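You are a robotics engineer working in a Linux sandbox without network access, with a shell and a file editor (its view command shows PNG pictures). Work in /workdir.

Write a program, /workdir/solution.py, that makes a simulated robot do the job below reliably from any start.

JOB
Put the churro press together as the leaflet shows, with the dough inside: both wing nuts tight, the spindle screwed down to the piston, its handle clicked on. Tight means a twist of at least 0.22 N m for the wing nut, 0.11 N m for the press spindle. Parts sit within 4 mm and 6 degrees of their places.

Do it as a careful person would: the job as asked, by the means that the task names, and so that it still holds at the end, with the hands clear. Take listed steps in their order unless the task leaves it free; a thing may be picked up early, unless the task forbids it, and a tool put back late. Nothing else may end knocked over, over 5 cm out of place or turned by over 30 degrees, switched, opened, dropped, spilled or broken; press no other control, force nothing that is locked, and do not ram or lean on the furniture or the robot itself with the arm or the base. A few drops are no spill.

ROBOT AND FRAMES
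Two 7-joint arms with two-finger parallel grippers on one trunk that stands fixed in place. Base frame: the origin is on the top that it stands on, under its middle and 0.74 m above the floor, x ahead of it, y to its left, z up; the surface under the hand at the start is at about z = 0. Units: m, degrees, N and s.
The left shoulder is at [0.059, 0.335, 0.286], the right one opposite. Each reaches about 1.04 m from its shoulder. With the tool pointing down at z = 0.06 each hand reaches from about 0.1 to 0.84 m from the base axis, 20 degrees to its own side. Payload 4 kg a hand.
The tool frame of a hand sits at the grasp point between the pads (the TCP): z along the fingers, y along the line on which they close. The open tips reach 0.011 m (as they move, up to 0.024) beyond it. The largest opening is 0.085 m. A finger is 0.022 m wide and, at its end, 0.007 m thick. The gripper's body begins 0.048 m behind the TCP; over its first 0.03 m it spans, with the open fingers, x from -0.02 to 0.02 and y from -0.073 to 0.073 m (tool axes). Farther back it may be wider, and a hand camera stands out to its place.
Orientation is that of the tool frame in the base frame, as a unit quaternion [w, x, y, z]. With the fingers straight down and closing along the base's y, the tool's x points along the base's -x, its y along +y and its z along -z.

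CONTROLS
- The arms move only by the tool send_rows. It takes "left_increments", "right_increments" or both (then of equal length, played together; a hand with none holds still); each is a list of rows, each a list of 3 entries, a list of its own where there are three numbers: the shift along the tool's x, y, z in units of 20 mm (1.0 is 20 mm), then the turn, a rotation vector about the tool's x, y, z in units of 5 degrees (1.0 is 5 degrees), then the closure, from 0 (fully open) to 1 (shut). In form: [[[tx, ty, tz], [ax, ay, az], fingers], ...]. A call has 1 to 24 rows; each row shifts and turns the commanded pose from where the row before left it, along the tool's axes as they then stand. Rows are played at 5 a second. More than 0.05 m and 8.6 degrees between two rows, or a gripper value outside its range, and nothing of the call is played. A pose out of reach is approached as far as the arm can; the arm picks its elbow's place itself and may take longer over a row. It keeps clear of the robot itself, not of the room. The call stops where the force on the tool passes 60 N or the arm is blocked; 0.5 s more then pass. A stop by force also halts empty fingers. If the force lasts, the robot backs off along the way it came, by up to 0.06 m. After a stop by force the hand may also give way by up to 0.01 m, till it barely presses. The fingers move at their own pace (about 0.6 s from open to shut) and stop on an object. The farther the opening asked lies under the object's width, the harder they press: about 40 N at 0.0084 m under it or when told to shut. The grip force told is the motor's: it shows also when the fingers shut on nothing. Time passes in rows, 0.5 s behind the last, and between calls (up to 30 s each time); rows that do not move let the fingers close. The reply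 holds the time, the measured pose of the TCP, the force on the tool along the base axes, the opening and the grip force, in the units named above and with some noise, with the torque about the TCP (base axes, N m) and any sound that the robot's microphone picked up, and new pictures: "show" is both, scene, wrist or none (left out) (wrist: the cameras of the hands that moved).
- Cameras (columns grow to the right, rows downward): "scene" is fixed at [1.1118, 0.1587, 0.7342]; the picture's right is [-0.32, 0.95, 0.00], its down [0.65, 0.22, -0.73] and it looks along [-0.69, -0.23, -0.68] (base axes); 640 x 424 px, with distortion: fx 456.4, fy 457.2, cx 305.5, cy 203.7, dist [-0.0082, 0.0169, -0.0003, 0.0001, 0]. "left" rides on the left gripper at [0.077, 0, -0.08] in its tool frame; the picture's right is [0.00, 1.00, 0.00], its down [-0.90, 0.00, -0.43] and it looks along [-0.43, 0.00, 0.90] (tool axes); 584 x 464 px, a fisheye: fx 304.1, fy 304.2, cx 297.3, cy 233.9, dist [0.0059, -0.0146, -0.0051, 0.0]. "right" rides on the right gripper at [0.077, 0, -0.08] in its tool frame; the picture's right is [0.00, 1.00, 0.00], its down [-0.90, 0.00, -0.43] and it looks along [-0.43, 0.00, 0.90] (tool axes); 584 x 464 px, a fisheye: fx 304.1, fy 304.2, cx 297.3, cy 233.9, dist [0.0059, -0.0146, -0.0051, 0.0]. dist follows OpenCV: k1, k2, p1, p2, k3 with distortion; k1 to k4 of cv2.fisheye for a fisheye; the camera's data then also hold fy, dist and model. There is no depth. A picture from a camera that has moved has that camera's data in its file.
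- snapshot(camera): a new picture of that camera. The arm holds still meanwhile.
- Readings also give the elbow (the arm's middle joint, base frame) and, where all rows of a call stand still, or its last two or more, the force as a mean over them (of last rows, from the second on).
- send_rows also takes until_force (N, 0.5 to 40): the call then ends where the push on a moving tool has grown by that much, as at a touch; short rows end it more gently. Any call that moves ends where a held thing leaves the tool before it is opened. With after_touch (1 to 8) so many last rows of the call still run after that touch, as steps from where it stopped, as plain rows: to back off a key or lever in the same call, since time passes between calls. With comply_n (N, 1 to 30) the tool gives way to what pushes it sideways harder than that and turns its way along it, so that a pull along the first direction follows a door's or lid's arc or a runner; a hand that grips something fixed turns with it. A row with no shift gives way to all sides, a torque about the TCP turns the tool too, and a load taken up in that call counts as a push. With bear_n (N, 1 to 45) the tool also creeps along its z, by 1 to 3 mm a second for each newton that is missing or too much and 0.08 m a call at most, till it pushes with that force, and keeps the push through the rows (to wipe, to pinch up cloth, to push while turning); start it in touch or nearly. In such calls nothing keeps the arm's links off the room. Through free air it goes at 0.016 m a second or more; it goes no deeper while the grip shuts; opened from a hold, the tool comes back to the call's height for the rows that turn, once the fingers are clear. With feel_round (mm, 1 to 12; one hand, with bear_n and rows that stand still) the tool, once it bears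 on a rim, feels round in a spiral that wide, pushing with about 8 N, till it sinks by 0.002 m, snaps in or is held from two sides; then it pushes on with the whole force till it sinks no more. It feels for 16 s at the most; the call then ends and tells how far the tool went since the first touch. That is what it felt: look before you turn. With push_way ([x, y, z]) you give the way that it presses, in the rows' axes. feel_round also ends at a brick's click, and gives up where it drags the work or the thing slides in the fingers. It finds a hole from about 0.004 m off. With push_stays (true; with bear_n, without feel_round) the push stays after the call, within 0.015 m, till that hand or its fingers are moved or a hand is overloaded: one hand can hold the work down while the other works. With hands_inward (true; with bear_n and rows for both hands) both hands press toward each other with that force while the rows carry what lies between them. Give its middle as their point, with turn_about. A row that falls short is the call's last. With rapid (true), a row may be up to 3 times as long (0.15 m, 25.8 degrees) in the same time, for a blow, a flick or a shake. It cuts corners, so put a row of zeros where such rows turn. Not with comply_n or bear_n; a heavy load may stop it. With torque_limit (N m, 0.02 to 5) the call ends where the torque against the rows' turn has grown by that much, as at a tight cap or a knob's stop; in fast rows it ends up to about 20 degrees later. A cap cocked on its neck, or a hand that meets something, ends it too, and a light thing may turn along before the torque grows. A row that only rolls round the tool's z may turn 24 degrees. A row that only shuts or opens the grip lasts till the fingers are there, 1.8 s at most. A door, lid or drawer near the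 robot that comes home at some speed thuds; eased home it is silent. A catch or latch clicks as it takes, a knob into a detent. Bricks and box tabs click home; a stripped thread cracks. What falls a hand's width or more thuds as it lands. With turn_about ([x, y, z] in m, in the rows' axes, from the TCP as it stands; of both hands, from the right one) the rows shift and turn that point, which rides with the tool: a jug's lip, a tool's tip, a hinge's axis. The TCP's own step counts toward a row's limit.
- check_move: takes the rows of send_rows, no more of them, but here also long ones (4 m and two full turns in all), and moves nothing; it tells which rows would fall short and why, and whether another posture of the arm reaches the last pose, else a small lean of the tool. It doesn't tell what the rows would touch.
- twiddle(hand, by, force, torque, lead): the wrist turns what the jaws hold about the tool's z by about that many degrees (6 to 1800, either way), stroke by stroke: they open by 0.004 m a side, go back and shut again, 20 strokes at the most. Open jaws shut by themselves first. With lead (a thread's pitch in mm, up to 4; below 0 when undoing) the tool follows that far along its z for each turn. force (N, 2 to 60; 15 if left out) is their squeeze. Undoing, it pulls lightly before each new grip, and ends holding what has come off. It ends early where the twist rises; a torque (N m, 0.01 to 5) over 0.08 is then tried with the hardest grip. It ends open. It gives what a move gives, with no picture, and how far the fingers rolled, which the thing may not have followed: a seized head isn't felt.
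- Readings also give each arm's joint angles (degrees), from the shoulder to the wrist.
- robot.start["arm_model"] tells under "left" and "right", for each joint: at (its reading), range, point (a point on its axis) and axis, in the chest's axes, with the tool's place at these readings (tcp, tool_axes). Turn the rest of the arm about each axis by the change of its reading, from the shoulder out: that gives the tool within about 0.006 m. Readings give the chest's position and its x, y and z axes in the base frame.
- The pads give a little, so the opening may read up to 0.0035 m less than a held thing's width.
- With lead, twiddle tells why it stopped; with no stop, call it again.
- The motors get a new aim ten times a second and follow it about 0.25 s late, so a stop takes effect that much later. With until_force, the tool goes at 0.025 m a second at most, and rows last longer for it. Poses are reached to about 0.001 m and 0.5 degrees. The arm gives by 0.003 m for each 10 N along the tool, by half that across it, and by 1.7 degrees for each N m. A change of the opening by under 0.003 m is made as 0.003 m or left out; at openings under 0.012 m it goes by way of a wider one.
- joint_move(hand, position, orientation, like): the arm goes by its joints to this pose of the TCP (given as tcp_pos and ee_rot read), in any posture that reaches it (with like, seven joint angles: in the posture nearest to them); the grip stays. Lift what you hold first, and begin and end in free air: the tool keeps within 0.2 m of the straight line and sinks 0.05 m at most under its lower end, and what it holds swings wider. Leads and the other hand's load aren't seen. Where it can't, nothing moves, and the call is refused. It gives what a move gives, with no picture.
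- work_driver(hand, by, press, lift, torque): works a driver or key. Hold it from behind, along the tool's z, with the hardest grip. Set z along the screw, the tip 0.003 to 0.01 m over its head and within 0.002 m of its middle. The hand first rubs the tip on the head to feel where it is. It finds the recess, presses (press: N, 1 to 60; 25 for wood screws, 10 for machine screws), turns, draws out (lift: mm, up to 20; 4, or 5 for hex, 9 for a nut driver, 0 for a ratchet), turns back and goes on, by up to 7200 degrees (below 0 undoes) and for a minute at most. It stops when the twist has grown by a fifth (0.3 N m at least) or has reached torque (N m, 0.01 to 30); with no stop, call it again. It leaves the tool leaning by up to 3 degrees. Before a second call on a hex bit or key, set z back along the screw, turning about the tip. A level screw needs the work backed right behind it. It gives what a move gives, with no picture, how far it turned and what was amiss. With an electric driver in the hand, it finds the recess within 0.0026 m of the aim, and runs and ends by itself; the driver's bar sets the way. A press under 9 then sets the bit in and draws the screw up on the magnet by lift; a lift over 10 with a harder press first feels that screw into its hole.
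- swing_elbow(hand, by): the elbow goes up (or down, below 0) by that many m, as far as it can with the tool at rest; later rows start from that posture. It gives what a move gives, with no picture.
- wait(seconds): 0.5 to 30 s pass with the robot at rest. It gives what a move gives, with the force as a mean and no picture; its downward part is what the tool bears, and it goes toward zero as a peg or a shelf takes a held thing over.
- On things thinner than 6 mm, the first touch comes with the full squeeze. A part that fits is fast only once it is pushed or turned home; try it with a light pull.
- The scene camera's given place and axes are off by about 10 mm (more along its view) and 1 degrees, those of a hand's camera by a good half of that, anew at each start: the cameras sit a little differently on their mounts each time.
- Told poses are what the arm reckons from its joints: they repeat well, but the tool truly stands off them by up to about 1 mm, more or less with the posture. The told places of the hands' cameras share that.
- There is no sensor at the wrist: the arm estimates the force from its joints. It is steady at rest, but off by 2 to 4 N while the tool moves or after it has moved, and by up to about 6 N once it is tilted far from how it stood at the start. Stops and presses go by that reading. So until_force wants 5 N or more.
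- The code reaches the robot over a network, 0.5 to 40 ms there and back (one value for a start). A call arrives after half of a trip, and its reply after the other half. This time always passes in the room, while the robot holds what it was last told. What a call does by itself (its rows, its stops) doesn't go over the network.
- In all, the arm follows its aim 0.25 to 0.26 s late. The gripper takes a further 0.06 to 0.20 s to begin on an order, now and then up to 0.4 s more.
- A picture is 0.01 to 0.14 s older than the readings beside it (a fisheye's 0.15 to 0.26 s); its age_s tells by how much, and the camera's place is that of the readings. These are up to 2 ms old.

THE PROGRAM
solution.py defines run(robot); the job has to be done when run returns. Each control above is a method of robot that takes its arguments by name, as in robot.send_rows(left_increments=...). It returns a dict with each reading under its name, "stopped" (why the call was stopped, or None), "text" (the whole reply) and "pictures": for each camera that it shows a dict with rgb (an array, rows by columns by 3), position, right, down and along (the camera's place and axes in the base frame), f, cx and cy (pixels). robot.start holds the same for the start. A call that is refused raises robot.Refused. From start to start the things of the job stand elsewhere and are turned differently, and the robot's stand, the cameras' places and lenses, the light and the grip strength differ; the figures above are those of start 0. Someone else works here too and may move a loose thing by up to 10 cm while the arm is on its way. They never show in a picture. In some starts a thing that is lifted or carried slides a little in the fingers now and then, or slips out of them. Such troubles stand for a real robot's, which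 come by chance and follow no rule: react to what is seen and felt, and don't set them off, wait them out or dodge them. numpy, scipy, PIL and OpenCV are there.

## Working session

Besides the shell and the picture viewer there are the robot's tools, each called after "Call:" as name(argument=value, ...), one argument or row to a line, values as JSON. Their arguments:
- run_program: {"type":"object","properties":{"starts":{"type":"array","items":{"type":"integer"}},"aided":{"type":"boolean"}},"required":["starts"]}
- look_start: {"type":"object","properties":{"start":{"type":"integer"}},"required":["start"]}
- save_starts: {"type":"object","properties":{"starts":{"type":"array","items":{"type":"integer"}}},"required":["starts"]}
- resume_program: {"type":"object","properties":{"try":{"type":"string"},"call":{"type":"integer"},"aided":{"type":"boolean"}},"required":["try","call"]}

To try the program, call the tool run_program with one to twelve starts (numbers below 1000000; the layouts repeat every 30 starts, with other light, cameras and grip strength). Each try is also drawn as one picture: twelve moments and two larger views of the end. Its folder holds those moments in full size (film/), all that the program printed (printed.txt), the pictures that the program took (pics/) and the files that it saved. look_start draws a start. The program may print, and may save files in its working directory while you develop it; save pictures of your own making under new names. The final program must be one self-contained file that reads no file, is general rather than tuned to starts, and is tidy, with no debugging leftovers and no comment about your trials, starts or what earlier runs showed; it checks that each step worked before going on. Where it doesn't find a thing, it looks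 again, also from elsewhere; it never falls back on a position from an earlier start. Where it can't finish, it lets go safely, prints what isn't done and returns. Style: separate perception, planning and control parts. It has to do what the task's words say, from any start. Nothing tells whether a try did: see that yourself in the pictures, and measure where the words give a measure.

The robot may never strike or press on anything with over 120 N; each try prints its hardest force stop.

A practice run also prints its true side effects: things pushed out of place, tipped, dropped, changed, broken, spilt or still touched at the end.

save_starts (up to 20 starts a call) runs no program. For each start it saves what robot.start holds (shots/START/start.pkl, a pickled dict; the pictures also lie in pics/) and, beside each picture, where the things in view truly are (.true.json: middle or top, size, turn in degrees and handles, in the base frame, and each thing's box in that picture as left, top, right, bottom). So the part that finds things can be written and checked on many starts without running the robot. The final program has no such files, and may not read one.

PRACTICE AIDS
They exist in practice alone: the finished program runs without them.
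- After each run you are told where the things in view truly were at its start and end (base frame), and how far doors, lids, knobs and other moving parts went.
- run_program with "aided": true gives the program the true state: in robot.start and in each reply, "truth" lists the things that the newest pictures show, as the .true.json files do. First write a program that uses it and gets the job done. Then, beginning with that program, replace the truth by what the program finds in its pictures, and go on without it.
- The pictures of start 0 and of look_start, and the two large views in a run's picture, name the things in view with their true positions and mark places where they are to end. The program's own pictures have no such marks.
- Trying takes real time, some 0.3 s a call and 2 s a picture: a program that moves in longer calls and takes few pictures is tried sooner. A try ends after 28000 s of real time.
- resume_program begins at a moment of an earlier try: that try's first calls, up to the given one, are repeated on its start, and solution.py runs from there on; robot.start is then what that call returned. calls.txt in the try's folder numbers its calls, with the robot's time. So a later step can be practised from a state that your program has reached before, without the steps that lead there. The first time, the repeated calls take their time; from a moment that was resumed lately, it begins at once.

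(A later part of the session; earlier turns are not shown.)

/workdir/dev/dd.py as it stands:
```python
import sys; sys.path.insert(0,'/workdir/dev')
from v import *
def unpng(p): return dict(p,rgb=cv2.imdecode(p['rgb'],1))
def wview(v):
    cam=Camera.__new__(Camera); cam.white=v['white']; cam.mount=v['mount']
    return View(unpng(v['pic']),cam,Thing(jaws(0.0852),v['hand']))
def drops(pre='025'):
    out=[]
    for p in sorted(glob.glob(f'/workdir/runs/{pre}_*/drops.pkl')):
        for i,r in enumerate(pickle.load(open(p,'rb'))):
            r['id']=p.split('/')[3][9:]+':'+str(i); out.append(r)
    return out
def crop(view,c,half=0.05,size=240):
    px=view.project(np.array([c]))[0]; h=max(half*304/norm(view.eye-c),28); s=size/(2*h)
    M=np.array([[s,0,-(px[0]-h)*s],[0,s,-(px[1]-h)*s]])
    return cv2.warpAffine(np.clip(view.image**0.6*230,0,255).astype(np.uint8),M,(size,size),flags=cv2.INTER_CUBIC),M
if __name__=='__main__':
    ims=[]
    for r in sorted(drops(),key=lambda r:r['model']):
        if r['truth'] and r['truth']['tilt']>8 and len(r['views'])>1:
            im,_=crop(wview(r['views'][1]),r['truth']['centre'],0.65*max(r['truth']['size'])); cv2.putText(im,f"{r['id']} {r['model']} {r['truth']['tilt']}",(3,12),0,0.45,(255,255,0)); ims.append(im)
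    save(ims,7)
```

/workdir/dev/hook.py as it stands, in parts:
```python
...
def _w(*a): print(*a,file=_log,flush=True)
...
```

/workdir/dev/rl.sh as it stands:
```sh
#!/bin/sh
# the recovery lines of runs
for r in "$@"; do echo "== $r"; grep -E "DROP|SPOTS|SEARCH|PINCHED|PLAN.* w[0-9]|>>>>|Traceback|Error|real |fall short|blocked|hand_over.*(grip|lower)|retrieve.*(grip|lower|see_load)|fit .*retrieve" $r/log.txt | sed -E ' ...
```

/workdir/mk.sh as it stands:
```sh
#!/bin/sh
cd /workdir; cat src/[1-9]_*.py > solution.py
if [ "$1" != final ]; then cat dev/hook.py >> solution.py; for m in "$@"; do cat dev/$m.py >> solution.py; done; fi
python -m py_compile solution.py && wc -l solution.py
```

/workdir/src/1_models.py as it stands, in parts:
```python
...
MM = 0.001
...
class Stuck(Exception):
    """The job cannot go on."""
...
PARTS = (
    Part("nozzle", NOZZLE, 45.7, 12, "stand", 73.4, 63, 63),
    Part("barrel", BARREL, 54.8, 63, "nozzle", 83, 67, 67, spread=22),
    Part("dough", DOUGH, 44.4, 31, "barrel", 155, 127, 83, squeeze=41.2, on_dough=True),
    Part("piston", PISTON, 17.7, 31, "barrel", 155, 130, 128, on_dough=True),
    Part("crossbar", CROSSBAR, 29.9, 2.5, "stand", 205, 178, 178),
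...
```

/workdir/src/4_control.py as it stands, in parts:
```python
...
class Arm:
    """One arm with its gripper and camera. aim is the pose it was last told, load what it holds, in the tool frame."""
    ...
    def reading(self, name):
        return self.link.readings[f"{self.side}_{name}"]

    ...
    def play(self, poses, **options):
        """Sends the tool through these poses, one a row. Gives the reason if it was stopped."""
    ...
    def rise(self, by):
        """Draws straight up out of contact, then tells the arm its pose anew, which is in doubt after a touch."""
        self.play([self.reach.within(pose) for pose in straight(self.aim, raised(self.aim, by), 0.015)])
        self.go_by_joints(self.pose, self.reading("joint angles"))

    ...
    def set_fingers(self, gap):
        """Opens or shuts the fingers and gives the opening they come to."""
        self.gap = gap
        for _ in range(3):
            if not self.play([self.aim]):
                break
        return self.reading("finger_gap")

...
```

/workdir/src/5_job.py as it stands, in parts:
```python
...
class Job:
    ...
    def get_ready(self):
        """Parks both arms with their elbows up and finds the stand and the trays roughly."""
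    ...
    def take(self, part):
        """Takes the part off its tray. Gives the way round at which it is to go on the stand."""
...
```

```bash
cd /workdir; W=170 dev/rl.sh runs/031_start28 runs/031_start1 | grep -v "SPOTS\|see_load" | awk '{c[$0]++; if(c[$0]<3) print}' | head -90; cat dev/m2.py | head -50
```

```text
== runs/031_start28
>>>> nozzle: done
>>>> barrel: it is not where it was
>>>> barrel: done
>>>> dough: done
>>>> piston: done
DROP tilted at [632. 162. 149.]
>>>> crossbar: it slipped out of the fingers
SEARCH 3 views 4 tiles at [632. 162.   4.] -> crossbar q0.94 at [658. 130.  10.] tilt 179 TRUE tilt 180 err [-2.1 -0.9 -1. ] 35s
>>>> crossbar: neither hand gets at it
SEARCH 3 views 4 tiles at [658. 130.   4.] -> crossbar q0.99 at [658. 130.  10.] tilt 180 TRUE tilt 180 err [-1.7 -0.7 -0.8] 21s
>>>> crossbar: neither hand gets at it
SEARCH 3 views 4 tiles at [658. 130.   4.] -> crossbar q0.99 at [658. 130.  10.] tilt 179 TRUE tilt 180 err [-1.7 -0.8 -0.7] 22s
PLAN left cost 23.9 of 3 best 23.9 tilt 15 yaw -138 at [680. 150.  31.] w29.9 over 165
fit fit_part.retrieve crossbar q1.00 at[658.0, 130.2, 17.9] h-138.3 tilt179.4 moved[0.2, 0.1, -0.3] 
PINCHED crossbar q0.86 at [453.   4. 449.] tilt 85 TRUE tilt 86 err [-0.5  0.9 -0.1] moved 4.4 3
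PINCHED crossbar q0.88 at [452.   4. 449.] tilt 82 TRUE tilt 86 err [-0.6  0.5 -0.3] moved 0.7 3
>>>> crossbar: done
DROP tilted at [669.  49. 154.]
>>>> first wing nut: it slipped out of the fingers
SEARCH 3 views 4 tiles at [669.  49.   4.] -> nut q0.88 at [673.  12.  10.] tilt 131 TRUE tilt 128 err [-2.2 -0.8 -1.6] 38s
PLAN left cost 19.6 of 6 best 17.9 tilt 4 yaw 118 at [672.  13.  28.] w38 over 135
fit fit_part.retrieve nut q0.77 at[676.6, 5.9, 18.1] h-151.7 tilt130.7 moved[-0.3, 1.0, -0.7] 
>>>> first wing nut: the fingers closed to 18.2 mm
SEARCH 3 views 4 tiles at [676.   6.   4.] -> nut q0.93 at [678.  29.  13.] tilt 89 TRUE tilt 90 err [-1.2 -0.7  0.7] 34s
PLAN left cost 19.3 of 29 best 19.3 tilt 7 yaw 149 at [690.  22.  33.] w18 over 96
fit fit_part.retrieve nut q0.88 at[671.1, 20.5, 10.9] h-31.6 tilt89.1 moved[-1.6, 1.1, -1.1] 
>>>> first wing nut: the fingers closed to 13.9 mm
SEARCH 3 views 4 tiles at [673.  21.   4.] -> nut q0.88 at [680.  32.  12.] tilt 90 TRUE tilt 90 err [-2.2 -0.6 -0. ] 34s
PLAN left cost 20.3 of 20 best 19.3 tilt 8 yaw -65 at [686.  20.  33.] w18 over 96
fit fit_part.retrieve nut q0.67 at[671.3, 28.1, 13.2] h-64.8 tilt90.4 moved[0.8, -0.9, 0.4] 
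>>>> first wing nut: the fingers closed to 13.9 mm
SEARCH 3 views 4 tiles at [671.  28.   4.] -> nut q0.90 at [683.  38.  12.] tilt 91 TRUE tilt 90 err [-2.1 -0.6  0. ] 31s
PLAN right cost 17.6 of 40 best 17.6 tilt 22 yaw -93 at [682.  17.  32.] w18 over 107
fit fit_part.retrieve nut q0.86 at[674.2, 39.8, 12.8] h-92.6 tilt90.6 moved[-0.6, -1.0, 1.1] 
>>>> first wing nut: the fingers closed to 10.9 mm
SEARCH 3 views 4 tiles at [673.  39.   4.] -> nut q0.86 at [692.  47.  11.] tilt 91 TRUE tilt 90 err [-2.  -0.8 -1. ] 35s
PLAN left cost 17.0 of 37 best 17.0 tilt 9 yaw -147 at [677.  37.  31.] w18 over 94
fit fit_part.retrieve nut q0.88 at[686.2, 55.7, 9.9] h-145.9 tilt91.4 moved[-0.4, 1.3, -0.3] 
>>>> first wing nut: the fingers closed to 23.1 mm
SEARCH 3 views 4 tiles at [687.  55.   4.] -> nut q0.84 at [689.  52.  12.] tilt 91 TRUE tilt 90 err [-1.7 -1.1  0. ] 35s
PLAN left cost 17.4 of 40 best 17.1 tilt 10 yaw 54 at [678.  37.  32.] w18 over 94
fit fit_part.retrieve nut q0.86 at[680.9, 57.3, 12.9] h53.9 tilt90.5 moved[-0.8, 0.5, -0.2] 
PINCHED nut q0.93 at [450.  -2. 450.] tilt 56 TRUE tilt 63 err [ 0.8  3.3 -2.3] moved 1.2 10
PINCHED nut q0.86 at [448.  -5. 452.] tilt 56 TRUE tilt 63 err [-1.1  0.2  0.2] moved 5.5 17
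>>>> first wing nut: done
SEARCH 3 views 4 tiles at [672. -48.   4.] -> None 32s
SEARCH 3 views 4 tiles at [492. 219.   4.] -> None 28s
SEARCH 3 views 4 tiles at [715. 153.   4.] -> nut q0.85 at [736. 141.  11.] tilt 91 TRUE tilt 90 err [-2.1 -0.7 -0.7] 32s
PLAN left cost 20.6 of 35 best 20.6 tilt 7 yaw 83 at [734. 124.  32.] w18 over 94
fit fit_part.retrieve nut q0.78 at[726.0, 142.1, 13.6] h-96.8 tilt90.6 moved[1.2, -1.8, 0.0] 
>>>> second wing nut: the fingers closed to 13.5 mm
SEARCH 3 views 4 tiles at [726. 143.   4.] -> nut q0.81 at [741. 139.  12.] tilt 90 TRUE tilt 90 err [-1.5 -0.3  0.4] 38s
PLAN left cost 17.3 of 35 best 17.3 tilt 8 yaw -135 at [728. 126.  33.] w18 over 94
fit fit_part.retrieve nut q0.88 at[733.1, 145.2, 10.2] h-135.1 tilt90.4 moved[-0.2, 2.3, 0.1] 
>>>> second wing nut: the fingers closed to 13.9 mm
SEARCH 3 views 4 tiles at [734. 146.   4.] -> nut q0.85 at [743. 136.  12.] tilt 89 TRUE tilt 90 err [-2.2 -1.1  0.2] 39s
PLAN left cost 16.9 of 37 best 16.9 tilt 8 yaw -164 at [726. 131.  33.] w18 over 94
fit fit_part.retrieve nut q0.85 at[739.5, 144.8, 9.1] h-164.1 tilt89.4 moved[-0.4, 3.0, 0.4] 
>>>> second wing nut: the fingers closed to 13.5 mm
SEARCH 3 views 4 tiles at [740. 145.   4.] -> nut q0.84 at [742. 129.  12.] tilt 88 TRUE tilt 90 err [-2.  -1.1  0.4] 36s
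PLAN left cost 17.0 of 21 best 17.0 tilt 8 yaw 154 at [726. 136.  33.] w18 over 94
fit fit_part.retrieve nut q0.91 at[745.6, 137.3, 8.6] h153.3 tilt88.3 moved[-0.8, 3.4, 0.6] 
>>>> second wing nut: the fingers closed to 13.2 mm
SEARCH 3 views 4 tiles at [746. 138.   4.] -> nut q0.81 at [736. 124.  12.] tilt 91 TRUE tilt 90 err [-1.5 -0.2  0. ] 34s
PLAN left cost 17.1 of 29 best 17.1 tilt 7 yaw 110 at [730. 140.  33.] w18 over 94
fit fit_part.retrieve nut q0.83 at[744.3, 126.7, 11.2] h110.0 tilt90.8 moved[-0.6, 0.8, 0.7] 
>>>> second wing nut: the fingers closed to 12.9 mm
SEARCH 3 views 4 tiles at [745. 127.   4.] -> nut q0.83 at [727. 123.  13.] tilt 94 TRUE tilt 90 err [-1.4 -0.6  0.6] 36s
PLAN left cost 21.1 of 23 best 20.5 tilt 8 yaw 61 at [735. 139.  33.] w18 over 94
fit fit_part.retrieve nut q0.80 at[735.7, 118.7, 13.5] h63.1 tilt94.1 moved[0.3, -0.1, -0.4] 
>>>> second wing nut: the fingers closed to 13.2 mm
SEARCH 3 views 4 tiles at [735. 119.   4.] -> nut q0.84 at [722. 129.  13.] tilt 90 TRUE tilt 90 err [-1.6 -1.   0.5] 33s
PLAN left cost 22.5 of 11 best 19.3 tilt 0 yaw -69 at [723. 133.  30.] w38 over 90
fit fit_part.retrieve nut q0.77 at[725.8, 119.2, 11.3] h-159.3 tilt90.4 moved[0.7, -1.1, -0.5] 
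>>>> second wing nut: the fingers closed to 4.3 mm
>>>> Giving up: the second wing nut could not be fitted. Not done: second wing nut, spindle, handle
real 3966
== runs/031_start1
>>>> nozzle: done
>>>> barrel: done
>>>> dough: the fingers feel nothing
>>>> dough: it is not seen in its place
SEARCH 3 views 24 tiles at [511. -47.  81.] -> None 26s
SEARCH 3 views 4 tiles at [ 363. -267.    4.] -> dough q0.82 at [ 350. -264.   25.] tilt 90 TRUE tilt 90 err [-1.2 -0.1 -0. ] 8s
PLAN right cost 11.1 of 80 best 11.1 tilt 0 yaw -166 at [ 353. -261.   37.] w44.4 over 90
fit fit_part.retrieve dough q0.58 at[370.3, -259.0, 22.1] h-76.2 tilt89.5 moved[-0.9, -2.5, 1.3] 
>>>> dough: the fingers feel nothing
SEARCH 3 views 4 tiles at [ 372. -259.    4.] -> dough q0.79 at [ 349. -262.   25.] tilt 91 TRUE tilt 90 err [-0.5  0.3  0.4] 9s
PLAN left cost 11.0 of 80 best 11.0 tilt 13 yaw -169 at [ 343. -261.   37.] w44.4 over 105
"""rescue plans for the found poses"""
from dd import *; import data
D=[r for r in drops() if r['truth'] and len(r['views'])==3]; F=pickle.load(open('m1.pkl','rb'))
for k in sorted(F,key=lambda k:D[k]['model']):
    r=D[k]; pose=F[k]
    if pose is None or (len(sys.argv)>1 and r['model'] not in sys.argv[1:]): continue
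    if r['truth']['tilt']<8 and r['truth']['foot_top_z'][0]<0.01 and k%3: continue
    d,T=data.start(int(r['id'].split(':')[0])%30); R={h:Reach(np.array(d['arm_model'][h]['point'][1])+d['chest position']) for h in SIDES}
    b=Bench([x.shoulder for x in R.values()]); part=[p for p in PARTS if p.model is MODELS[r['model']]][0]
    b.stand=[Thing(STAND,p) for n,p in r['bench'] if n=='stand'][0]; b.loose=[t for t in (Thing(MODELS[n],p) for n,p in r['bench'] if n!='stand') if norm(t.place-pose[:3,3])>0.02]
    lf=[t for t in T if t['name']=='leaflet'][0]; b.leaflet=[Thing(LEAFLET,shift(*lf['centre'][:2])@turn('z',lf['yaw']))]
    object.__setattr__(part,'guide','stand')
    if part.model in REVERSIBLE and slant(pose)>90: pose=pose@shift(z=part.model.height)@turn('x',180)
    t0=time.time(); c=rescues(part,pose,b,R); s=f"{k:2d} {r['id']:5s} {r['model']:8s} z{pose[2,3]*1e3:3.0f} tilt {slant(pose):3.0f} n{len(c)}"
    if c:
        x=min(c,key=lambda x:x.cost); s+=f" {x.side} cost {x.cost:.1f} w{x.width} tilt {180-slant(x.tool):.0f} askew {apart(x.tool,pose@x.hold)[1]:.0f} tipz {carry(x.tool,(0,0,tip_reach(x.width*MM)))[2]*1e3:.0f}"
        if x.taking is not None: s+=f" OVER {slant(inv(x.hold)@x.taking):.0f} lean {180-slant(x.taking):.0f} room {1e3*room_between([Thing(gripper(x.width*MM),x.hold)],[Thing(gripper(open_gap(part)),x.taking)]):.0f}"
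    print(s,f"{time.time()-t0:.0f}s",flush=True)
```

```bash
cd /workdir; n=$(grep -n "barrel: done" runs/031_start1/log.txt | cut -d: -f1); sed -n "$n,+78p" runs/031_start1/log.txt | sed -E 's/J7 .* F/F/; s/_play\.//' | cut -c1-200
```

```text
>>>> barrel: done
60 check_move left every row is in reach
      PLAN left cost 2.8 of 139 best 2.8 tilt 0 yaw 135 at [ 294. -271.   58.] way 165
61 t100 L follow.play 14  p[293.3, -270.8, 149.6] y135 F[0.3, 0.6, 3.3] T-0.05 g68.4/0.0  
62 t101 L _take.take.raise_elbow swing_elbow  p[293.4, -270.9, 149.9] y135 F[0.5, 0.7, 3.2] T-0.07 g68.4/0.1  
63 snapshot left take.look
      fit survey.search dough q0.96 at[293.5, -271.2, 5.1] h-0.0 tilt0.0 moved[-0.2, -0.7, 1.1] err[0.5, 0.8] z1.1 yaw0.0 ttilt0
      fit survey.search handle q0.81 at[152.7, -249.9, 4.0] h133.4 tilt0.0 moved[2.6, 4.3, -0.0] err[-410.3, -460.9] z-0.0 yaw-88.6 ttilt0
      fit survey.search handle q0.55 at[165.7, -261.1, 4.2] h135.4 tilt0.0 moved[3.3, 6.2, 0.2] err[-397.3, -472.1] z0.2 yaw-86.6 ttilt0
64 check_move left every row is in reach
      PLAN left cost 2.8 of 137 best 2.8 tilt 0 yaw 135 at [ 294. -271.   58.] way 165
65 t103 L follow.play 4  p[293.2, -270.9, 84.4] y135 F[-0.6, 0.0, 2.3] T-0.12 g68.4/0.0  
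66 snapshot left take.look
      fit _take.take dough q0.97 at[293.6, -271.2, 4.9] h0.0 tilt0.1 moved[0.1, -0.0, -0.2] err[0.6, 0.8] z0.9 yaw0.0 ttilt0
67 t104 L follow.play 3  p[293.2, -270.9, 76.8] y135 F[-1.0, 0.9, 1.7] T0.0 g68.4/0.1  
68 t106 L lower.play 6 until_force=8 p[293.5, -271.6, 57.2] y135 F[0.4, 1.1, 2.7] T-0.05 g68.4/0.0  
69 t107 L set_fingers.play 1  p[293.8, -271.6, 57.4] y135 F[-0.2, 0.8, 2.6] T-0.02 g51.7/0.1  
70 t108 L set_fingers.play 1  p[293.8, -271.7, 57.4] y135 F[0.0, 1.0, 2.5] T-0.02 g45.5/0.2  
71 t109 L set_fingers.play 1  p[293.5, -271.5, 57.9] y135 F[-0.1, 0.9, 4.9] T-0.01 g37.6/23.9  
72 t110 L rest.play 2  p[293.3, -271.2, 56.7] y135 F[-0.3, 0.4, 2.4] T0.03 g41.6/0.5 stopped in row 2 (left hand): the held thing left the tool; the commanded pose is now the measured one 
>>>> dough: the fingers feel nothing
73 t111 L set_fingers.play 1  p[293.3, -271.3, 56.7] y135 F[-0.1, 0.5, 2.9] T0.04 g68.4/0.1  
74 t112 L rise.play 4  p[293.1, -271.2, 106.6] y135 F[0.9, 0.4, 0.6] T-0.1 g68.4/0.1  
75 t113 L free_hand.rise.go_by_joints joint_move  p[293.2, -271.2, 106.5] y135 F[0.8, 0.3, 0.8] T-0.11 g68.4/0.1  
76 check_move left every row is in reach
      PLAN left cost 2.8 of 137 best 2.8 tilt 0 yaw 105 at [ 294. -271.   58.] way 165
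77 t116 L follow.play 9  p[293.8, -271.0, 149.9] y105 F[1.6, -0.6, 0.1] T0.1 g68.4/0.0  
78 t116 L _take.take.raise_elbow swing_elbow  p[293.8, -271.0, 150.0] y105 F[1.5, -0.5, 0.1] T0.1 g68.4/0.2  
79 snapshot left take.look
      fit survey.search dough q0.97 at[293.4, -269.8, 3.1] h-0.0 tilt0.1 moved[-0.2, 1.3, -0.9] err[-0.7, 2.1] z-0.9 yaw0.0 ttilt0
80 check_move left every row is in reach
      PLAN left cost 2.8 of 139 best 2.8 tilt 0 yaw 105 at [ 293. -270.   56.] way 165
81 t118 L follow.play 4  p[293.0, -270.1, 82.0] y105 F[-1.3, 1.0, 3.2] T-0.19 g68.4/0.0  
82 snapshot left take.look
      fit _take.take dough q0.95 at[293.4, -269.7, 3.4] h-0.0 tilt0.1 moved[0.1, 0.2, 0.3] err[-0.6, 2.3] z-0.6 yaw0.0 ttilt0
83 t120 L follow.play 3  p[293.8, -269.8, 76.5] y105 F[-1.9, 0.0, 3.4] T-0.23 g68.4/0.0  
84 t121 L lower.play 6 until_force=8 p[293.7, -269.5, 56.6] y105 F[-0.2, -1.2, 3.0] T-0.06 g68.4/0.0  
85 t122 L set_fingers.play 1  p[293.7, -269.5, 56.6] y105 F[-0.1, -1.1, 3.0] T-0.06 g50.4/0.1  
86 t123 L set_fingers.play 1  p[293.7, -269.5, 56.6] y105 F[-0.2, -1.2, 2.9] T-0.06 g45.5/0.0  
87 t125 L set_fingers.play 1  p[293.7, -269.8, 56.8] y105 F[-0.9, -1.9, 3.8] T0.01 g41.6/0.2 stopped in row 1 (left hand): the held thing left the tool; the commanded pose is now the measured one 
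88 t126 L set_fingers.play 1  p[293.7, -269.8, 56.8] y105 F[-0.8, -2.0, 3.9] T0.01 g41.6/1.0  
89 t127 L rest.play 2  p[293.7, -269.8, 56.8] y105 F[-0.8, -1.9, 3.9] T0.01 g41.6/0.9  
90 snapshot left take.look
      fit take.see_load dough q0.90 at[294.2, -269.9, 3.4] h105.0 tilt0.4 moved[-0.4, -0.5, -0.0] err[0.2, 2.0] z-0.6 yaw0.0 ttilt0
      fit take.see_load dough q0.93 at[294.2, -269.8, 3.6] h105.0 tilt0.7 moved[-0.3, -0.5, 0.1] err[0.3, 1.9] z-0.4 yaw0.0 ttilt0
91 t131 L follow.play 17  p[511.4, -46.5, 281.7] y113 F[1.5, 0.5, 1.6] T-0.12 g41.6/0.2  
92 snapshot left look_at_press.look
      fit see_stand.fitted stand q0.91 at[511.1, -46.9, -0.3] h-51.3 tilt0.1 moved[-0.1, 0.0, -0.3] err[-0.9, 1.3] z-0.3 yaw0.7 ttilt0
      fit line_up.see_load dough q0.17 at[511.1, -46.3, 228.3] h113.3 tilt0.1 moved[0.9, 0.6, 0.0] err[160.1, 217.7] z233.3 yaw0.0 ttilt90
      fit line_up.see_load dough q0.29 at[514.6, -44.9, 232.3] h113.3 tilt0.6 moved[0.8, -3.2, 4.0] err[163.4, 219.3] z237.3 yaw0.0 ttilt90
      fit line_up.see_part barrel q0.82 at[512.1, -47.0, 66.3] h143.5 tilt0.2 moved[-0.4, 0.6, -0.0] err[0.0, 1.1] z-0.7 yaw0.0 ttilt0
93 t132 L follow.play 3  p[511.0, -45.9, 271.6] y114 F[1.5, 0.6, 1.2] T0.0 g41.6/0.1  
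94 t133 L follow.play 4  p[511.9, -45.8, 219.4] y114 F[1.8, -0.2, 2.4] T0.01 g41.6/0.1  
95 snapshot left look_at_press.look
      fit see_stand.fitted stand q0.86 at[511.5, -46.7, 0.5] h-51.4 tilt0.1 moved[0.1, 0.4, 0.5] err[-0.6, 1.4] z0.5 yaw0.6 ttilt0
      fit line_up.see_load dough q0.35 at[512.4, -46.6, 166.0] h113.9 tilt0.1 moved[-0.4, 0.2, 0.0] err[161.5, 217.4] z171.0 yaw0.0 ttilt90
      fit line_up.see_load dough q0.37 at[516.7, -52.2, 161.1] h113.9 tilt1.1 moved[-7.2, -1.5, -4.9] err[165.3, 211.9] z166.1 yaw0.0 ttilt90
      fit line_up.see_part barrel q0.84 at[512.4, -46.7, 67.1] h143.4 tilt0.2 moved[0.1, -0.1, 0.1] err[0.2, 1.4] z0.1 yaw0.0 ttilt0
96 t134 L follow.play 3  p[512.1, -46.0, 213.4] y114 F[1.1, -0.5, 1.7] T0.01 g41.6/0.2  
97 t137 L lower.play 10 until_force=6 p[511.6, -45.8, 180.0] y114 F[1.2, -0.5, 3.0] T0.27 g41.6/0.1  
98 t138 L set_fingers.play 1  p[511.5, -45.8, 180.0] y114 F[1.3, -0.4, 2.9] T0.28 g68.4/0.0  
99 t140 L rise.play 5  p[512.2, -45.7, 248.7] y114 F[0.9, 1.2, 0.6] T-0.28 g68.4/0.1  
100 t140 L withdraw.rise.go_by_joints joint_move  p[512.4, -45.7, 248.3] y114 F[0.8, 1.3, 0.8] T-0.29 g68.4/0.1  
101 snapshot left look_at_press.look
      fit see_stand.fitted stand q0.89 at[511.1, -46.8, -0.3] h-51.4 tilt0.0 moved[-0.1, -0.4, -0.3] err[-0.9, 1.2] z-0.3 yaw0.6 ttilt0
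      fit confirm.see_part dough q0.59 at[511.9, -45.0, 82.7] h113.9 tilt0.0 moved[1.7, -0.6, -0.1] err[160.9, 219.0] z87.7 yaw0.0 ttilt90
102 t143 L follow.play 8  p[512.4, -46.6, 248.2] y140 F[0.3, -0.3, 1.2] T0.07 g85.1/0.0  
103 snapshot left look_down.look
104 snapshot left look_at_press.look
      fit see_stand.fitted stand q0.88 at[511.0, -46.9, -0.0] h-51.6 tilt0.0 moved[-0.0, -0.1, -0.0] err[-1.0, 1.1] z-0.0 yaw0.4 ttilt0
      fit confirm.see_part dough q0.38 at[513.7, -45.7, 83.1] h113.6 tilt0.0 moved[0.4, -2.1, 0.1] err[162.6, 218.3] z88.1 yaw0.0 ttilt90
105 t146 L follow.play 16  p[512.1, -46.8, 248.7] y-130 F[0.3, 0.2, 3.1] T0.01 g85.1/0.1  
106 snapshot left look_down.look
107 snapshot left look_at_press.look
      fit see_stand.fitted stand q0.77 at[511.4, -46.9, 0.2] h-51.3 tilt0.0 moved[0.3, 0.3, 0.2] err[-0.5, 1.1] z0.2 yaw0.7 ttilt0
      fit confirm.see_part dough q0.30 at[512.8, -48.5, 83.3] h113.9 tilt0.0 moved[-1.7, 0.3, 0.1] err[161.8, 215.5] z88.3 yaw0.0 ttilt90
108 t152 L follow.play 24  p[512.1, -46.8, 248.8] y50 F[1.3, -0.7, 1.0] T-0.11 g85.1/0.0  
109 t153 L follow.play 3  p[512.1, -46.9, 248.8] y50 F[1.3, -0.5, 1.0] T-0.11 g85.1/0.0  
110 snapshot left look_down.look
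```

```bash
cd /workdir; for r in runs/02[2-9]_* runs/03*; do awk -v r=$r '/barrel: done/{f=1} /dough: done/{f=0} f&&/set_fingers|rest/{for(i=1;i<=NF;i++) if($i ~ /^g[0-9]/) s=s" "$i; if($0~/left the tool/) s=s"!"} END{print substr(r,6), substr(s,1,110)}' $r/log.txt 2>/dev/null; done | awk 'NF>2' | tail -70; ls runs/031_start1; grep -i "side\|dent\|dough" runs/031_start1/*.txt -l
```

```text
022_start0  g40.8/3.0 g40.8/3.4 g68.4/0.1
022_start10  g40.9/2.9 g40.9/3.0 g68.5/0.0
022_start12  g40.8/2.8 g40.8/3.1 g68.8/0.1
022_start16  g41.6/3.2 g41.6/2.9 g68.4/0.2
022_start20  g41.0/3.1 g41.0/3.4 g68.0/0.0
022_start22  g41.2/2.7 g41.2/2.7 g68.1/0.1
022_start25  g41.0/2.6 g41.0/3.1 g68.6/0.0
022_start27  g41.1/2.8 g41.1/3.6 g68.0/0.2
022_start4  g41.0/3.4 g41.0/2.5 g68.6/0.1
022_start5  g40.7/3.4 g40.7/3.0 g68.8/0.1
022_start8  g40.8/3.4 g40.8/3.6 g68.4/0.1
023_start11  g40.8/3.5 g40.8/3.4 g68.7/0.2
023_start13  g41.3/2.6 g41.3/2.9 g67.9/0.0
023_start14  g40.9/3.1 g40.9/2.7 g68.9/0.1
023_start15  g39.6/4.4 g39.6/5.0 g68.4/0.0
023_start17  g40.7/3.2 g40.7/3.6 g68.9/0.1
023_start19  g41.0/2.8 g41.0/3.2 g68.6/0.1
023_start21  g40.7/3.2 g40.7/3.5 g68.4/0.1
023_start23  g40.7/2.8 g41.1/2.6 g67.5/0.1
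023_start6  g40.8/3.4 g40.8/3.5 g68.5/0.1
023_start7  g40.8/3.7 g41.1/3.2 g67.5/0.1
023_start9  g41.3/3.2 g41.3/3.3 g68.8/0.0
028_start31  g50.9/0.1 g45.4/0.1 g41.6/2.8 g41.6/2.8 g68.5/0.0
028_start33  g67.9/0.0 g51.3/0.0 g45.2/0.0 g45.2/0.0! g36.8/19.3 g41.5/0.9! g68.4/0.0
028_start39  g50.7/0.1 g45.6/0.1 g41.7/2.5 g41.7/2.0 g68.3/0.1
028_start41  g51.2/0.1 g45.2/0.0 g42.0/1.2! g42.0/1.4 g42.0/1.8 g68.0/0.1
028_start44  g50.9/0.1 g46.0/0.3 g41.4/2.1 g41.4/1.6 g68.4/0.1
028_start45  g51.2/0.0 g45.2/0.1 g42.1/2.2 g42.1/2.3 g68.9/0.1
028_start48  g50.8/0.0 g46.1/0.1 g41.6/1.9 g41.6/1.7 g68.5/0.1
028_start54  g50.7/0.1 g45.6/0.1 g41.7/2.5 g41.7/2.4 g68.4/0.0
028_start56  g51.3/0.0 g45.1/0.1 g41.6/2.8! g41.6/2.6 g41.6/2.2 g68.3/0.0
028_start58  g50.8/0.1 g46.1/0.0 g41.6/2.6 g41.6/1.7 g68.4/0.0
028_start59  g51.1/0.0 g45.2/0.1 g41.2/0.9! g41.2/1.0 g41.2/1.1 g68.4/0.1
030_start24  g50.8/0.1 g45.5/0.0 g41.6/2.7 g41.6/3.1 g85.1/0.1 g85.1/0.1 g85.1/0.1 g51.2/0.1 g45.2/0.0 g40.9/2.8 g40.9/2.6
030_start29  g51.2/0.1 g45.6/0.3 g41.3/3.3 g41.3/2.8 g68.0/0.1
030_start3  g51.3/0.0 g45.1/0.0 g40.7/3.6 g40.7/2.9 g85.1/0.0 g85.1/0.1 g84.7/0.1 g50.8/0.1 g46.0/0.1 g41.6/1.5 g42.0/2.6
030_start8  g50.8/0.0 g45.6/0.1 g41.2/2.1 g41.6/2.4 g85.2/0.1 g85.2/0.0 g85.2/0.0 g51.2/0.0 g45.2/0.1 g42.8/4.4! g41.2/0.
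031_start1  g51.7/0.1 g45.5/0.2 g37.6/23.9 g41.6/0.5! g68.4/0.1 g50.4/0.1 g45.5/0.0 g41.6/0.2! g41.6/1.0 g41.6/0.9 g68.4/
031_start20  g51.3/0.1 g45.2/0.0 g42.2/1.7 g42.2/2.4 g67.6/0.0
031_start26  g50.8/0.0 g45.6/0.1 g41.6/2.4 g41.6/2.6 g68.5/0.0
031_start28  g51.2/0.1 g45.2/0.0 g40.3/4.6 g40.3/3.8 g68.0/0.1
calls.txt
film
film.png
fits.pkl
kept.pkl
log.txt
pics
printed.txt
solution.py
runs/031_start1/log.txt
runs/031_start1/printed.txt
```

```bash
cd /workdir; ls -d runs/02[3-7]* | tr '\n' ' '; for r in runs/02[4-7]*; do echo "== $r"; head -c 1500 $r/printed.txt; done | cut -c1-220 | head -70; diff <(sed -n '/def set_fingers/,/def let_go/p' src_022/4_control.py) /dev/null | head -30
```

```text
runs/023_start11 runs/023_start13 runs/023_start14 runs/023_start15 runs/023_start17 runs/023_start18 runs/023_start19 runs/023_start21 runs/023_start23 runs/023_start6 runs/023_start7 runs/023_start9 runs/024_start3 runs/025_start1 runs/025_start20 runs/025_start24 runs/025_start26 runs/025_start28 runs/025_start29 runs/025_start3 runs/025_start8 runs/026_start16 runs/026_start20 runs/026_start3 runs/026_start8 runs/027_start3 == runs/024_start3
left None [-1.5, 29.1, -3.1, 114.8, -90.1, 88.0, 143.8] [0.2641, 0.341, 0.654] [0.0002 0.    ] [-1.2, 5.0, -1.9]
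right None [-24.2, 31.0, -13.6, 112.2, -76.0, 92.0, 51.9] [0.254, -0.423, 0.6468] [0.0005 0.2807] [0.2, -0.7, 2.8]
CHECK every row is in reach ['stopped', 'text', 'every row is in reach', 'truth', 'pictures']
  -> None [450. -16. 399.] [0.001  0.3801] [0.9, -1.2, 3.5]
left None [14.8, 13.4, 0.5, 89.1, -46.6, 71.3, 88.9] [0.1559, 0.3102, 0.6952] [0.0005 0.3333] [-0.8, 2.1, -3.4]
right None [-23.5, 13.6, -36.3, 77.7, -36.2, 82.8, -9.5] [0.1441, -0.374, 0.6962] [0.0005 0.242 ] [-0.3, -1.4, 1.0]
CHECK every row is in reach ['stopped', 'text', 'every row is in reach', 'truth', 'pictures']
  -> None [450. -12. 412.] [0.0007 0.242 ] [-0.9, -1.7, 1.2]
== runs/025_start1
== runs/025_start20
second wing nut skip it is not where it was
handle skip the fingers met something on their way down
== runs/025_start24
== runs/025_start26
  look the left hand fell short by 1 mm and 36 degrees
== runs/025_start28
== runs/025_start29
== runs/025_start3
== runs/025_start8
crossbar skip it is not where it was
== runs/026_start16
Traceback (most recent call last):
  File "solution.py", line 1494, in run
    try: _run0(robot)
         ~~~~~^^^^^^^
  File "solution.py", line 1517, in _run0
    with suppress(Stuck): job.take(p)
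                          ~~~~~~~~^^^
  File "solution.py", line 1156, in take
    raise Setback("it is not where it was")
<run_path>.Setback: it is not where it was

== runs/026_start20
44.5 near 47.9>44.5/0.1 44.5/0.4 far  68.4>44.5/0.5 44.5/0.3
44 near 47.1>44.5/0.1 44.5/0.2 far  68.4>44.5/0.0 44.5/0.0
43.5 near 47.1>43.7/1.0 43.7/0.5 lift z0.004 far  68.4>43.7/0.5 43.7/0.1
43 near 46.7>43.3/0.7 43.3/0.8 lift z0.023 far  68.0>43.3/0.9 43.3/0.6
42.5 near 46.4>42.9/1.3 42.9/1.0 lift z0.023 far  68.4>44.1/1.2 43.7/0.0
42 near 46.4>42.2/1.6 42.2/1.5 lift z0.024 far  68.0>42.6/0.8 42.6/0.8
41.5 near 45.2>41.4/0.6 41.4/1.6 lift z0.024 far  68.4>36.1/15.0 41.4/1.1
41 near 44.5>41.0/1.2 41.0/1.4 lift z0.023 far  68.0>41.0/0.8 41.0/1.4
== runs/026_start3
44.5 near 48.0>44.0/0.1 44.0/0.1 far  68.0>44.0/0.1 44.0/0.0
44 near 48.0>44.0/0.1 44.0/0.0 far  68.0>44.0/0.0 44.0/0.1
43.5 near 47.3>43.6/0.5 43.6/0.5 lift z0.004 far  68.4>43.6/0.1 43.6/0.2
43 near 46.4>42.9/0.5 42.9/1.0 lift z0.004 far  67.5>43.1/0.8 43.1/0.6
42.5 near 46.0>42.5/1.2 42.5/1.0 lift z0.023 far  68.4>42.5/0.9 42.9/0.8
42 near 45.5>42.0/1.4 42.0/1.4 lift z0.024 far  68.0>40.7/2.8 40.7/3.1
41.5 near 45.5>40.7/2.6 40.7/2.6 lift z0.023 far  68.9>40.7/2.6 40.7/2.5
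41 near 44.9>41.1/2.1 41.1/2.1 lift z0.023 far  68.4>36.1/18.1 41.1/0.2
== runs/026_start8
44.5 near 48.0>44.0/0.1 44.0/0.1 far  68.0>44.0/0.1 44.0/0.0
44 near 48.0>44.0/0.0 44.0/0.0 far  68.0>44.0/0.1 44.0/0.0
43.5 near 47.2>43.2/0.7 43.2/0.6 lift z0.004 far  68.4>43.6/0.2 43.6/0.4
43 near 46.4>42.8/0.9 42.8/0.7 lift z0.021 far  68.8>43.2/0.3 42.8/0.8
42.5 near 46.0>42.4/1.4 42.4/1.0 lift z0.024 far  68.0>42.4/1.3 42.4/0.9
42 near 45.2>42.0/1.7 42.0/0.8 lift z0.023 far  68.8>42.0/1.3 42.0/1.1
41.5 near 45.2>41.6/2.1 41.6/2.2 lift z0.024 far  68.4>42.0/1.4 42.0/1.6
41 near 44.8>41.2/2.3 41.2/2.2 lift z0.023 far  68.4>40.8/2.4 40.8/2.6
== runs/027_start3
File "solution.py", line 1497, in run
    try: _run0(robot)
         ~~~~~^^^^^^^
  File "solution.py", line 1520, in _run0
    B.go_by_joints(job.parking_pose(B),PARK_POSTURE)
    ~~~~~~~~~~~~~~^^^^^^^^^^^^^^^^^^^^^^^^^^^^^^^^^^
  File "solution.py", line 962, in go_by_joints
    stopped = self.link.call("joint_move", hand=self.side, position=goal[:3, 3].tolist(),
              ~~~~~~~~~~~~~~^^^^^^^^^^^^^^^^^^^^^^^^^^^^^^^^^^^^^^^^^^^^^^^^^^^^^^^^^^^^^
1,9d0
<     def set_fingers(self, gap):
<         """Opens or shuts the fingers and gives the opening they come to."""
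<         self.gap = gap
<         for _ in range(3):
<             if not self.play([self.aim]):
<                 break
<         return self.reading("finger_gap")
< 
<     def let_go(self, gap):
```

```bash
cd /workdir; grep -n '"dough"' src_022/*.py src_028/*.py | cut -c1-160; grep -n -A8 "def grip" src_022/5_job.py | head -14; for r in runs/01[0-9]_* runs/02[01]_*; do awk -v r=$r '/barrel: done/{f=1} /dough: done/{f=0} f&&/set_fingers|rest/{for(i=1;i<=NF;i++) if($i ~ /^g[0-9]/) s=s" "$i; if($0~/left the tool/) s=s"!"} END{print substr(r,6), substr(s,1,32)}' $r/log.txt 2>/dev/null; done | awk 'NF>2' | tail -40 | paste - - -; n=$(grep -n "barrel: done" runs/028_start33/log.txt | cut -d: -f1); sed -n "$n,+40p" runs/028_start33/log.txt | sed -E 's/J7 .* F/F/; s/_play\.//' | grep -v survey | cut -c1-170 | sed -n 8,34p
```

```text
src_022/1_models.py:319:    Part("dough", DOUGH, 44.4, 31, "barrel", 155, 127, 83, squeeze=40.3, on_dough=True),
src_028/1_models.py:322:    Part("dough", DOUGH, 44.4, 31, "barrel", 155, 127, 83, squeeze=41.2, on_dough=True),
180:    def grip(self, part):
181-        arm = self.arm
182-        gap = arm.set_fingers(part.squeeze * MM)
183-        if part.squeeze:
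184-            arm.rest()
185-            if arm.reading("grasp_force") < 0.6:
186-                raise Setback("the fingers feel nothing")
187-        elif not -4 < gap / MM - part.width < 2:
188-            raise Setback(f"the fingers closed to {gap / MM:.1f} mm")
--
268:    def grip_on_press(self, part, roll):
269-        """Takes hold of a part that sits on the press, with the fingers straight down and about this roll."""
270-        bench = self.bench
271-        hold = holding(part, 0)
021_start3  g41.1/3.7! g40.7/2.8 g41.1/3.4 		
88 snapshot right take.look
      fit fit_part.take dough q0.07 at[599.6, -286.6, 3.5] h0.0 tilt0.1 moved[0.2, -0.7, 0.0] 
>>>> dough: it is not where it was
89 t159 R let_go.set_fingers.play 1  p[599.3, -285.7, 82.2] y-120 F[0.2, -0.3, 0.7] T-0.02 g67.9/0.0  
90 t161 R recover.rise.play 4  p[599.8, -285.7, 132.9] y-120 F[0.5, -0.4, -0.9] T-0.23 g68.4/0.0  
91 t161 R recover.rise.go_by_joints joint_move  p[599.7, -285.7, 132.4] y-120 F[0.5, -0.4, -1.0] T-0.23 g67.9/0.0  
      PLAN dough right lean 0 yaw 240 way 315 cost 3.2 at [ 599. -286.    3.]
92 t163 R travel.follow.play 3  p[599.5, -285.5, 149.9] y-120 F[-0.2, 0.1, 0.1] T-0.22 g67.9/0.0  
93 t163 R fit_part.take.raise_elbow swing_elbow  p[599.4, -285.5, 149.7] y-120 F[-0.2, 0.1, 0.2] T-0.22 g67.9/0.0  
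94 snapshot right take.look
      PLAN dough right lean 0 yaw 240 way 315 cost 3.2 at [ 538. -310.    4.]
95 t166 R travel.follow.play 7  p[537.7, -310.6, 82.5] y-120 F[0.4, -0.5, 0.6] T0.24 g67.9/0.1  
96 snapshot right take.look
      fit fit_part.take dough q0.99 at[538.1, -309.8, 3.8] h0.0 tilt0.2 moved[0.0, 0.4, -0.2] 
97 t168 R move.follow.play 3  p[538.0, -309.4, 76.9] y-120 F[0.6, 0.5, 0.9] T0.18 g67.9/0.1  
98 t169 R take.lower.play 6 until_force=8 p[537.9, -309.6, 56.6] y-120 F[-0.4, 0.1, 0.7] T0.15 g67.9/0.1  
99 t170 R grip.set_fingers.play 1  p[537.9, -309.5, 56.5] y-120 F[-0.3, 0.2, 0.7] T0.16 g51.3/0.0  
100 t171 R grip.set_fingers.play 1  p[537.9, -309.5, 56.5] y-120 F[-0.4, 0.2, 0.7] T0.16 g45.2/0.0  
101 t173 R grip.set_fingers.play 1  p[537.8, -309.5, 56.7] y-120 F[-0.4, 0.2, 0.8] T0.16 g45.2/0.0 stopped in row 1 (right hand): the held thing left the tool; the comman
102 t174 R grip.set_fingers.play 1  p[538.2, -309.4, 57.6] y-120 F[-0.9, 0.1, 4.1] T0.16 g36.8/19.3  
103 t174 R grip.rest.play 2  p[537.9, -309.4, 56.4] y-120 F[-0.4, -0.1, -0.2] T0.27 g41.5/0.9 stopped in row 2 (right hand): the held thing left the tool; the commanded p
104 snapshot right take.look
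      fit take.see_load dough q0.70 at[537.6, -309.8, 3.5] h-120.0 tilt0.2 moved[0.3, 0.1, -0.3] 
      fit take.see_load dough q0.93 at[537.5, -310.3, 2.6] h-120.0 tilt0.9 moved[0.7, 0.3, -1.2] 
      fit take.see_load dough q0.92 at[537.5, -310.3, 2.6] h-120.0 tilt1.0 moved[-0.0, -0.0, 0.0] 
105 t178 R travel.follow.play 18  p[541.3, 34.7, 281.7] y-129 F[-1.1, -1.7, -0.4] T-0.06 g41.5/1.3  
106 snapshot right look_at_press.look
```

```bash
cd /workdir; cat > dev/xdough.py <<'EOF'


# ---- practice only: grips on the dough ----
def _run0(robot):
    job=Job(robot); job.get_ready(); part=PARTS[2]; object.__setattr__(part,'guide','stand')
    def grip(self,part,width=None):
        for target in (42.6,42.0,41.2,40.3):
            for mode in ('far','near'):
                s=f'{target} {mode:4s}'
                for k in range(7):
                    self.set_fingers(0.068 if mode=='far' else 0.051)
                    if mode=='near': self.set_fingers((target+4.5)*MM)
                    self.gap=target*MM; a=self.play([self.aim]); g,f=self.reading('finger_gap')*1e3,self.reading('grasp_force')
                    if g<target-2: _w(self.link.readings['text'])
                    b=self.play([self.aim]*2); g2,f2=self.reading('finger_gap')*1e3,self.reading('grasp_force')
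                    s+=f" {g2-target:+.1f}/{f2:.1f}"+('!' if a else '')+('?' if b else '')+(f'[{g:.1f}/{f:.0f}]' if f>5.5 or abs(g-g2)>1 else '')
                _w('XD',s)
        self.set_fingers(0.068); self.rise(0.08); raise Stuck('end')
    Arm.grip=grip
    for _ in range(3):
        try: job.take(part)
        except Setback as e: _w(e)
        except Stuck: break
EOF
./mk.sh xdough
```

```text
2108 solution.py
```

Call:
run_program(
  starts=[1,3,29,11],
  aided=true,
)

```text
start 1: the program ran to its end; ended at 256 s after 223 calls; force stops 0; side effects: none; picture: runs/032_start1/film.png
truly, at the start (base frame, m): churro press stand middle [0.512, -0.048, 0.103], turned -52.0 degrees; star nozzle middle [0.375, -0.191, 0.014], turned 45.0 degrees; press barrel middle [0.187, -0.166, 0.048], turned 45.0 degrees; churro dough plug middle [0.293, -0.272, 0.027], turned 45.0 degrees; press piston middle [0.269, -0.085, 0.028], turned 45.0 degrees; press crossbar middle [0.631, 0.157, 0.011], turned 42.0 degrees; wing nut middle [0.661, 0.07, 0.014], turned 42.0 degrees; wing nut middle [0.736, 0.136, 0.014], turned 42.0 degrees; press spindle middle [0.642, 0.287, 0.04], turned 42.0 degrees; press handle middle [0.563, 0.211, 0.014], turned 42.0 degrees; leaflet middle [0.291, 0.269, 0.133], turned 41.0 degrees; churro press tray middle [0.279, -0.18, 0.006], turned 45.0 degrees; churro press tray middle [0.643, 0.181, 0.013], turned 42.0 degrees
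truly, at the end (base frame, m): churro press stand middle [0.512, -0.048, 0.103], turned -52.0 degrees; star nozzle middle [0.375, -0.191, 0.014], turned 45.0 degrees; press barrel middle [0.187, -0.166, 0.048], turned 45.0 degrees; churro dough plug middle [0.296, -0.277, 0.027], turned 49.0 degrees; press piston middle [0.269, -0.085, 0.028], turned 45.0 degrees; press crossbar middle [0.631, 0.157, 0.011], turned 42.0 degrees; wing nut middle [0.661, 0.07, 0.014], turned 42.0 degrees; wing nut middle [0.736, 0.136, 0.014], turned 42.0 degrees; press spindle middle [0.642, 0.287, 0.04], turned 42.0 degrees; press handle middle [0.563, 0.211, 0.014], turned 42.0 degrees; churro press tray middle [0.279, -0.18, 0.006], turned 45.0 degrees

start 3: the program ran to its end; ended at 253 s after 223 calls; force stops 0; side effects: none; picture: runs/032_start3/film.png
truly, at the start (base frame, m): churro press stand middle [0.541, 0.035, 0.103], turned 96.0 degrees; star nozzle middle [0.6, -0.17, 0.014], turned 90.0 degrees; press barrel middle [0.45, -0.285, 0.048], turned 90.0 degrees; churro dough plug middle [0.6, -0.285, 0.027], turned 90.0 degrees; press piston middle [0.45, -0.17, 0.028], turned 90.0 degrees; press crossbar middle [0.54, 0.256, 0.011], turned 88.0 degrees; wing nut middle [0.624, 0.219, 0.014], turned 88.0 degrees; wing nut middle [0.627, 0.319, 0.014], turned 88.0 degrees; press spindle middle [0.453, 0.354, 0.04], turned 88.0 degrees; press handle middle [0.455, 0.244, 0.014], turned 88.0 degrees; churro press tray middle [0.525, -0.23, 0.006], turned 90.0 degrees; churro press tray middle [0.531, 0.281, 0.013], turned 88.0 degrees; leaflet middle [0.226, -0.044, 0.133], turned 90.0 degrees
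truly, at the end (base frame, m): churro press stand middle [0.541, 0.035, 0.103], turned 96.0 degrees; star nozzle middle [0.6, -0.17, 0.014], turned 90.0 degrees; press barrel middle [0.45, -0.285, 0.048], turned 90.0 degrees; churro dough plug middle [0.601, -0.285, 0.027], turned 94.0 degrees; press piston middle [0.45, -0.17, 0.028], turned 90.0 degrees; press crossbar middle [0.54, 0.256, 0.011], turned 88.0 degrees; wing nut middle [0.624, 0.219, 0.014], turned 88.0 degrees; wing nut middle [0.627, 0.319, 0.014], turned 88.0 degrees; press spindle middle [0.453, 0.354, 0.04], turned 88.0 degrees; press handle middle [0.455, 0.244, 0.014], turned 88.0 degrees; churro press tray middle [0.525, -0.23, 0.006], turned 90.0 degrees; leaflet middle [0.226, -0.044, 0.133], turned 90.0 degrees

start 29: the program ran to its end; ended at 254 s after 224 calls; force stops 0; side effects: none; picture: runs/032_start29/film.png
truly, at the start (base frame, m): churro press stand middle [0.525, 0.025, 0.103], turned 90.0 degrees; star nozzle middle [0.6, -0.17, 0.014], turned 90.0 degrees; press barrel middle [0.45, -0.285, 0.048], turned 90.0 degrees; churro dough plug middle [0.6, -0.285, 0.027], turned 90.0 degrees; press piston middle [0.45, -0.17, 0.028], turned 90.0 degrees; press crossbar middle [0.559, 0.254, 0.011], turned 85.0 degrees; wing nut middle [0.641, 0.212, 0.014], turned 85.0 degrees; wing nut middle [0.65, 0.311, 0.014], turned 85.0 degrees; press spindle middle [0.478, 0.357, 0.04], turned 85.0 degrees; press handle middle [0.473, 0.247, 0.014], turned 85.0 degrees; churro press tray middle [0.552, 0.28, 0.013], turned 85.0 degrees; leaflet middle [0.205, -0.05, 0.133], turned 83.0 degrees; churro press tray middle [0.525, -0.23, 0.006], turned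 90.0 degrees
truly, at the end (base frame, m): churro press stand middle [0.525, 0.025, 0.103], turned 90.0 degrees; star nozzle middle [0.6, -0.17, 0.014], turned 90.0 degrees; press barrel middle [0.45, -0.285, 0.048], turned 90.0 degrees; churro dough plug middle [0.603, -0.284, 0.027], turned 94.0 degrees; press piston middle [0.45, -0.17, 0.028], turned 90.0 degrees; press crossbar middle [0.559, 0.254, 0.011], turned 85.0 degrees; wing nut middle [0.641, 0.212, 0.014], turned 85.0 degrees; wing nut middle [0.65, 0.311, 0.014], turned 85.0 degrees; press spindle middle [0.478, 0.357, 0.04], turned 85.0 degrees; press handle middle [0.473, 0.247, 0.014], turned 85.0 degrees; churro press tray middle [0.525, -0.23, 0.006], turned 90.0 degrees; salad spinner basket middle [0.35, 0.805, 0.169], turned to -0.0 degrees (shut 0.0, open 360.0); salad spinner middle [0.341, 0.805, 0.187], turned 90.0 degrees
truly, parts that move: salad spinner basket turns from 0 (shut) to 360 (open) degrees: -0 at the start, -0 to -0 on the way, -0 at the end

start 11: the program ran to its end; ended at 249 s after 223 calls; force stops 0; side effects: none; picture: runs/032_start11/film.png
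truly, at the start (base frame, m): churro press stand middle [0.501, -0.038, 0.103], turned -31.0 degrees; star nozzle middle [0.375, -0.191, 0.014], turned 45.0 degrees; press barrel middle [0.187, -0.166, 0.048], turned 45.0 degrees; churro dough plug middle [0.293, -0.272, 0.027], turned 45.0 degrees; press piston middle [0.269, -0.085, 0.028], turned 45.0 degrees; press crossbar middle [0.629, 0.155, 0.011], turned 45.0 degrees; wing nut middle [0.665, 0.071, 0.014], turned 45.0 degrees; wing nut middle [0.735, 0.141, 0.014], turned 45.0 degrees; press spindle middle [0.633, 0.286, 0.04], turned 45.0 degrees; press handle middle [0.559, 0.205, 0.014], turned 45.0 degrees; churro press tray middle [0.279, -0.18, 0.006], turned 45.0 degrees; leaflet middle [0.227, 0.208, 0.133], turned 46.0 degrees; churro press tray middle [0.64, 0.18, 0.013], turned 45.0 degrees
truly, at the end (base frame, m): churro press stand middle [0.501, -0.038, 0.103], turned -31.0 degrees; star nozzle middle [0.375, -0.191, 0.014], turned 45.0 degrees; press barrel middle [0.187, -0.166, 0.048], turned 45.0 degrees; churro dough plug middle [0.292, -0.275, 0.027], turned 41.0 degrees; press piston middle [0.269, -0.085, 0.028], turned 45.0 degrees; press crossbar middle [0.629, 0.155, 0.011], turned 45.0 degrees; wing nut middle [0.665, 0.071, 0.014], turned 45.0 degrees; wing nut middle [0.735, 0.141, 0.014], turned 45.0 degrees; press spindle middle [0.633, 0.286, 0.04], turned 45.0 degrees; press handle middle [0.559, 0.205, 0.014], turned 45.0 degrees; churro press tray middle [0.279, -0.18, 0.006], turned 45.0 degrees
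```

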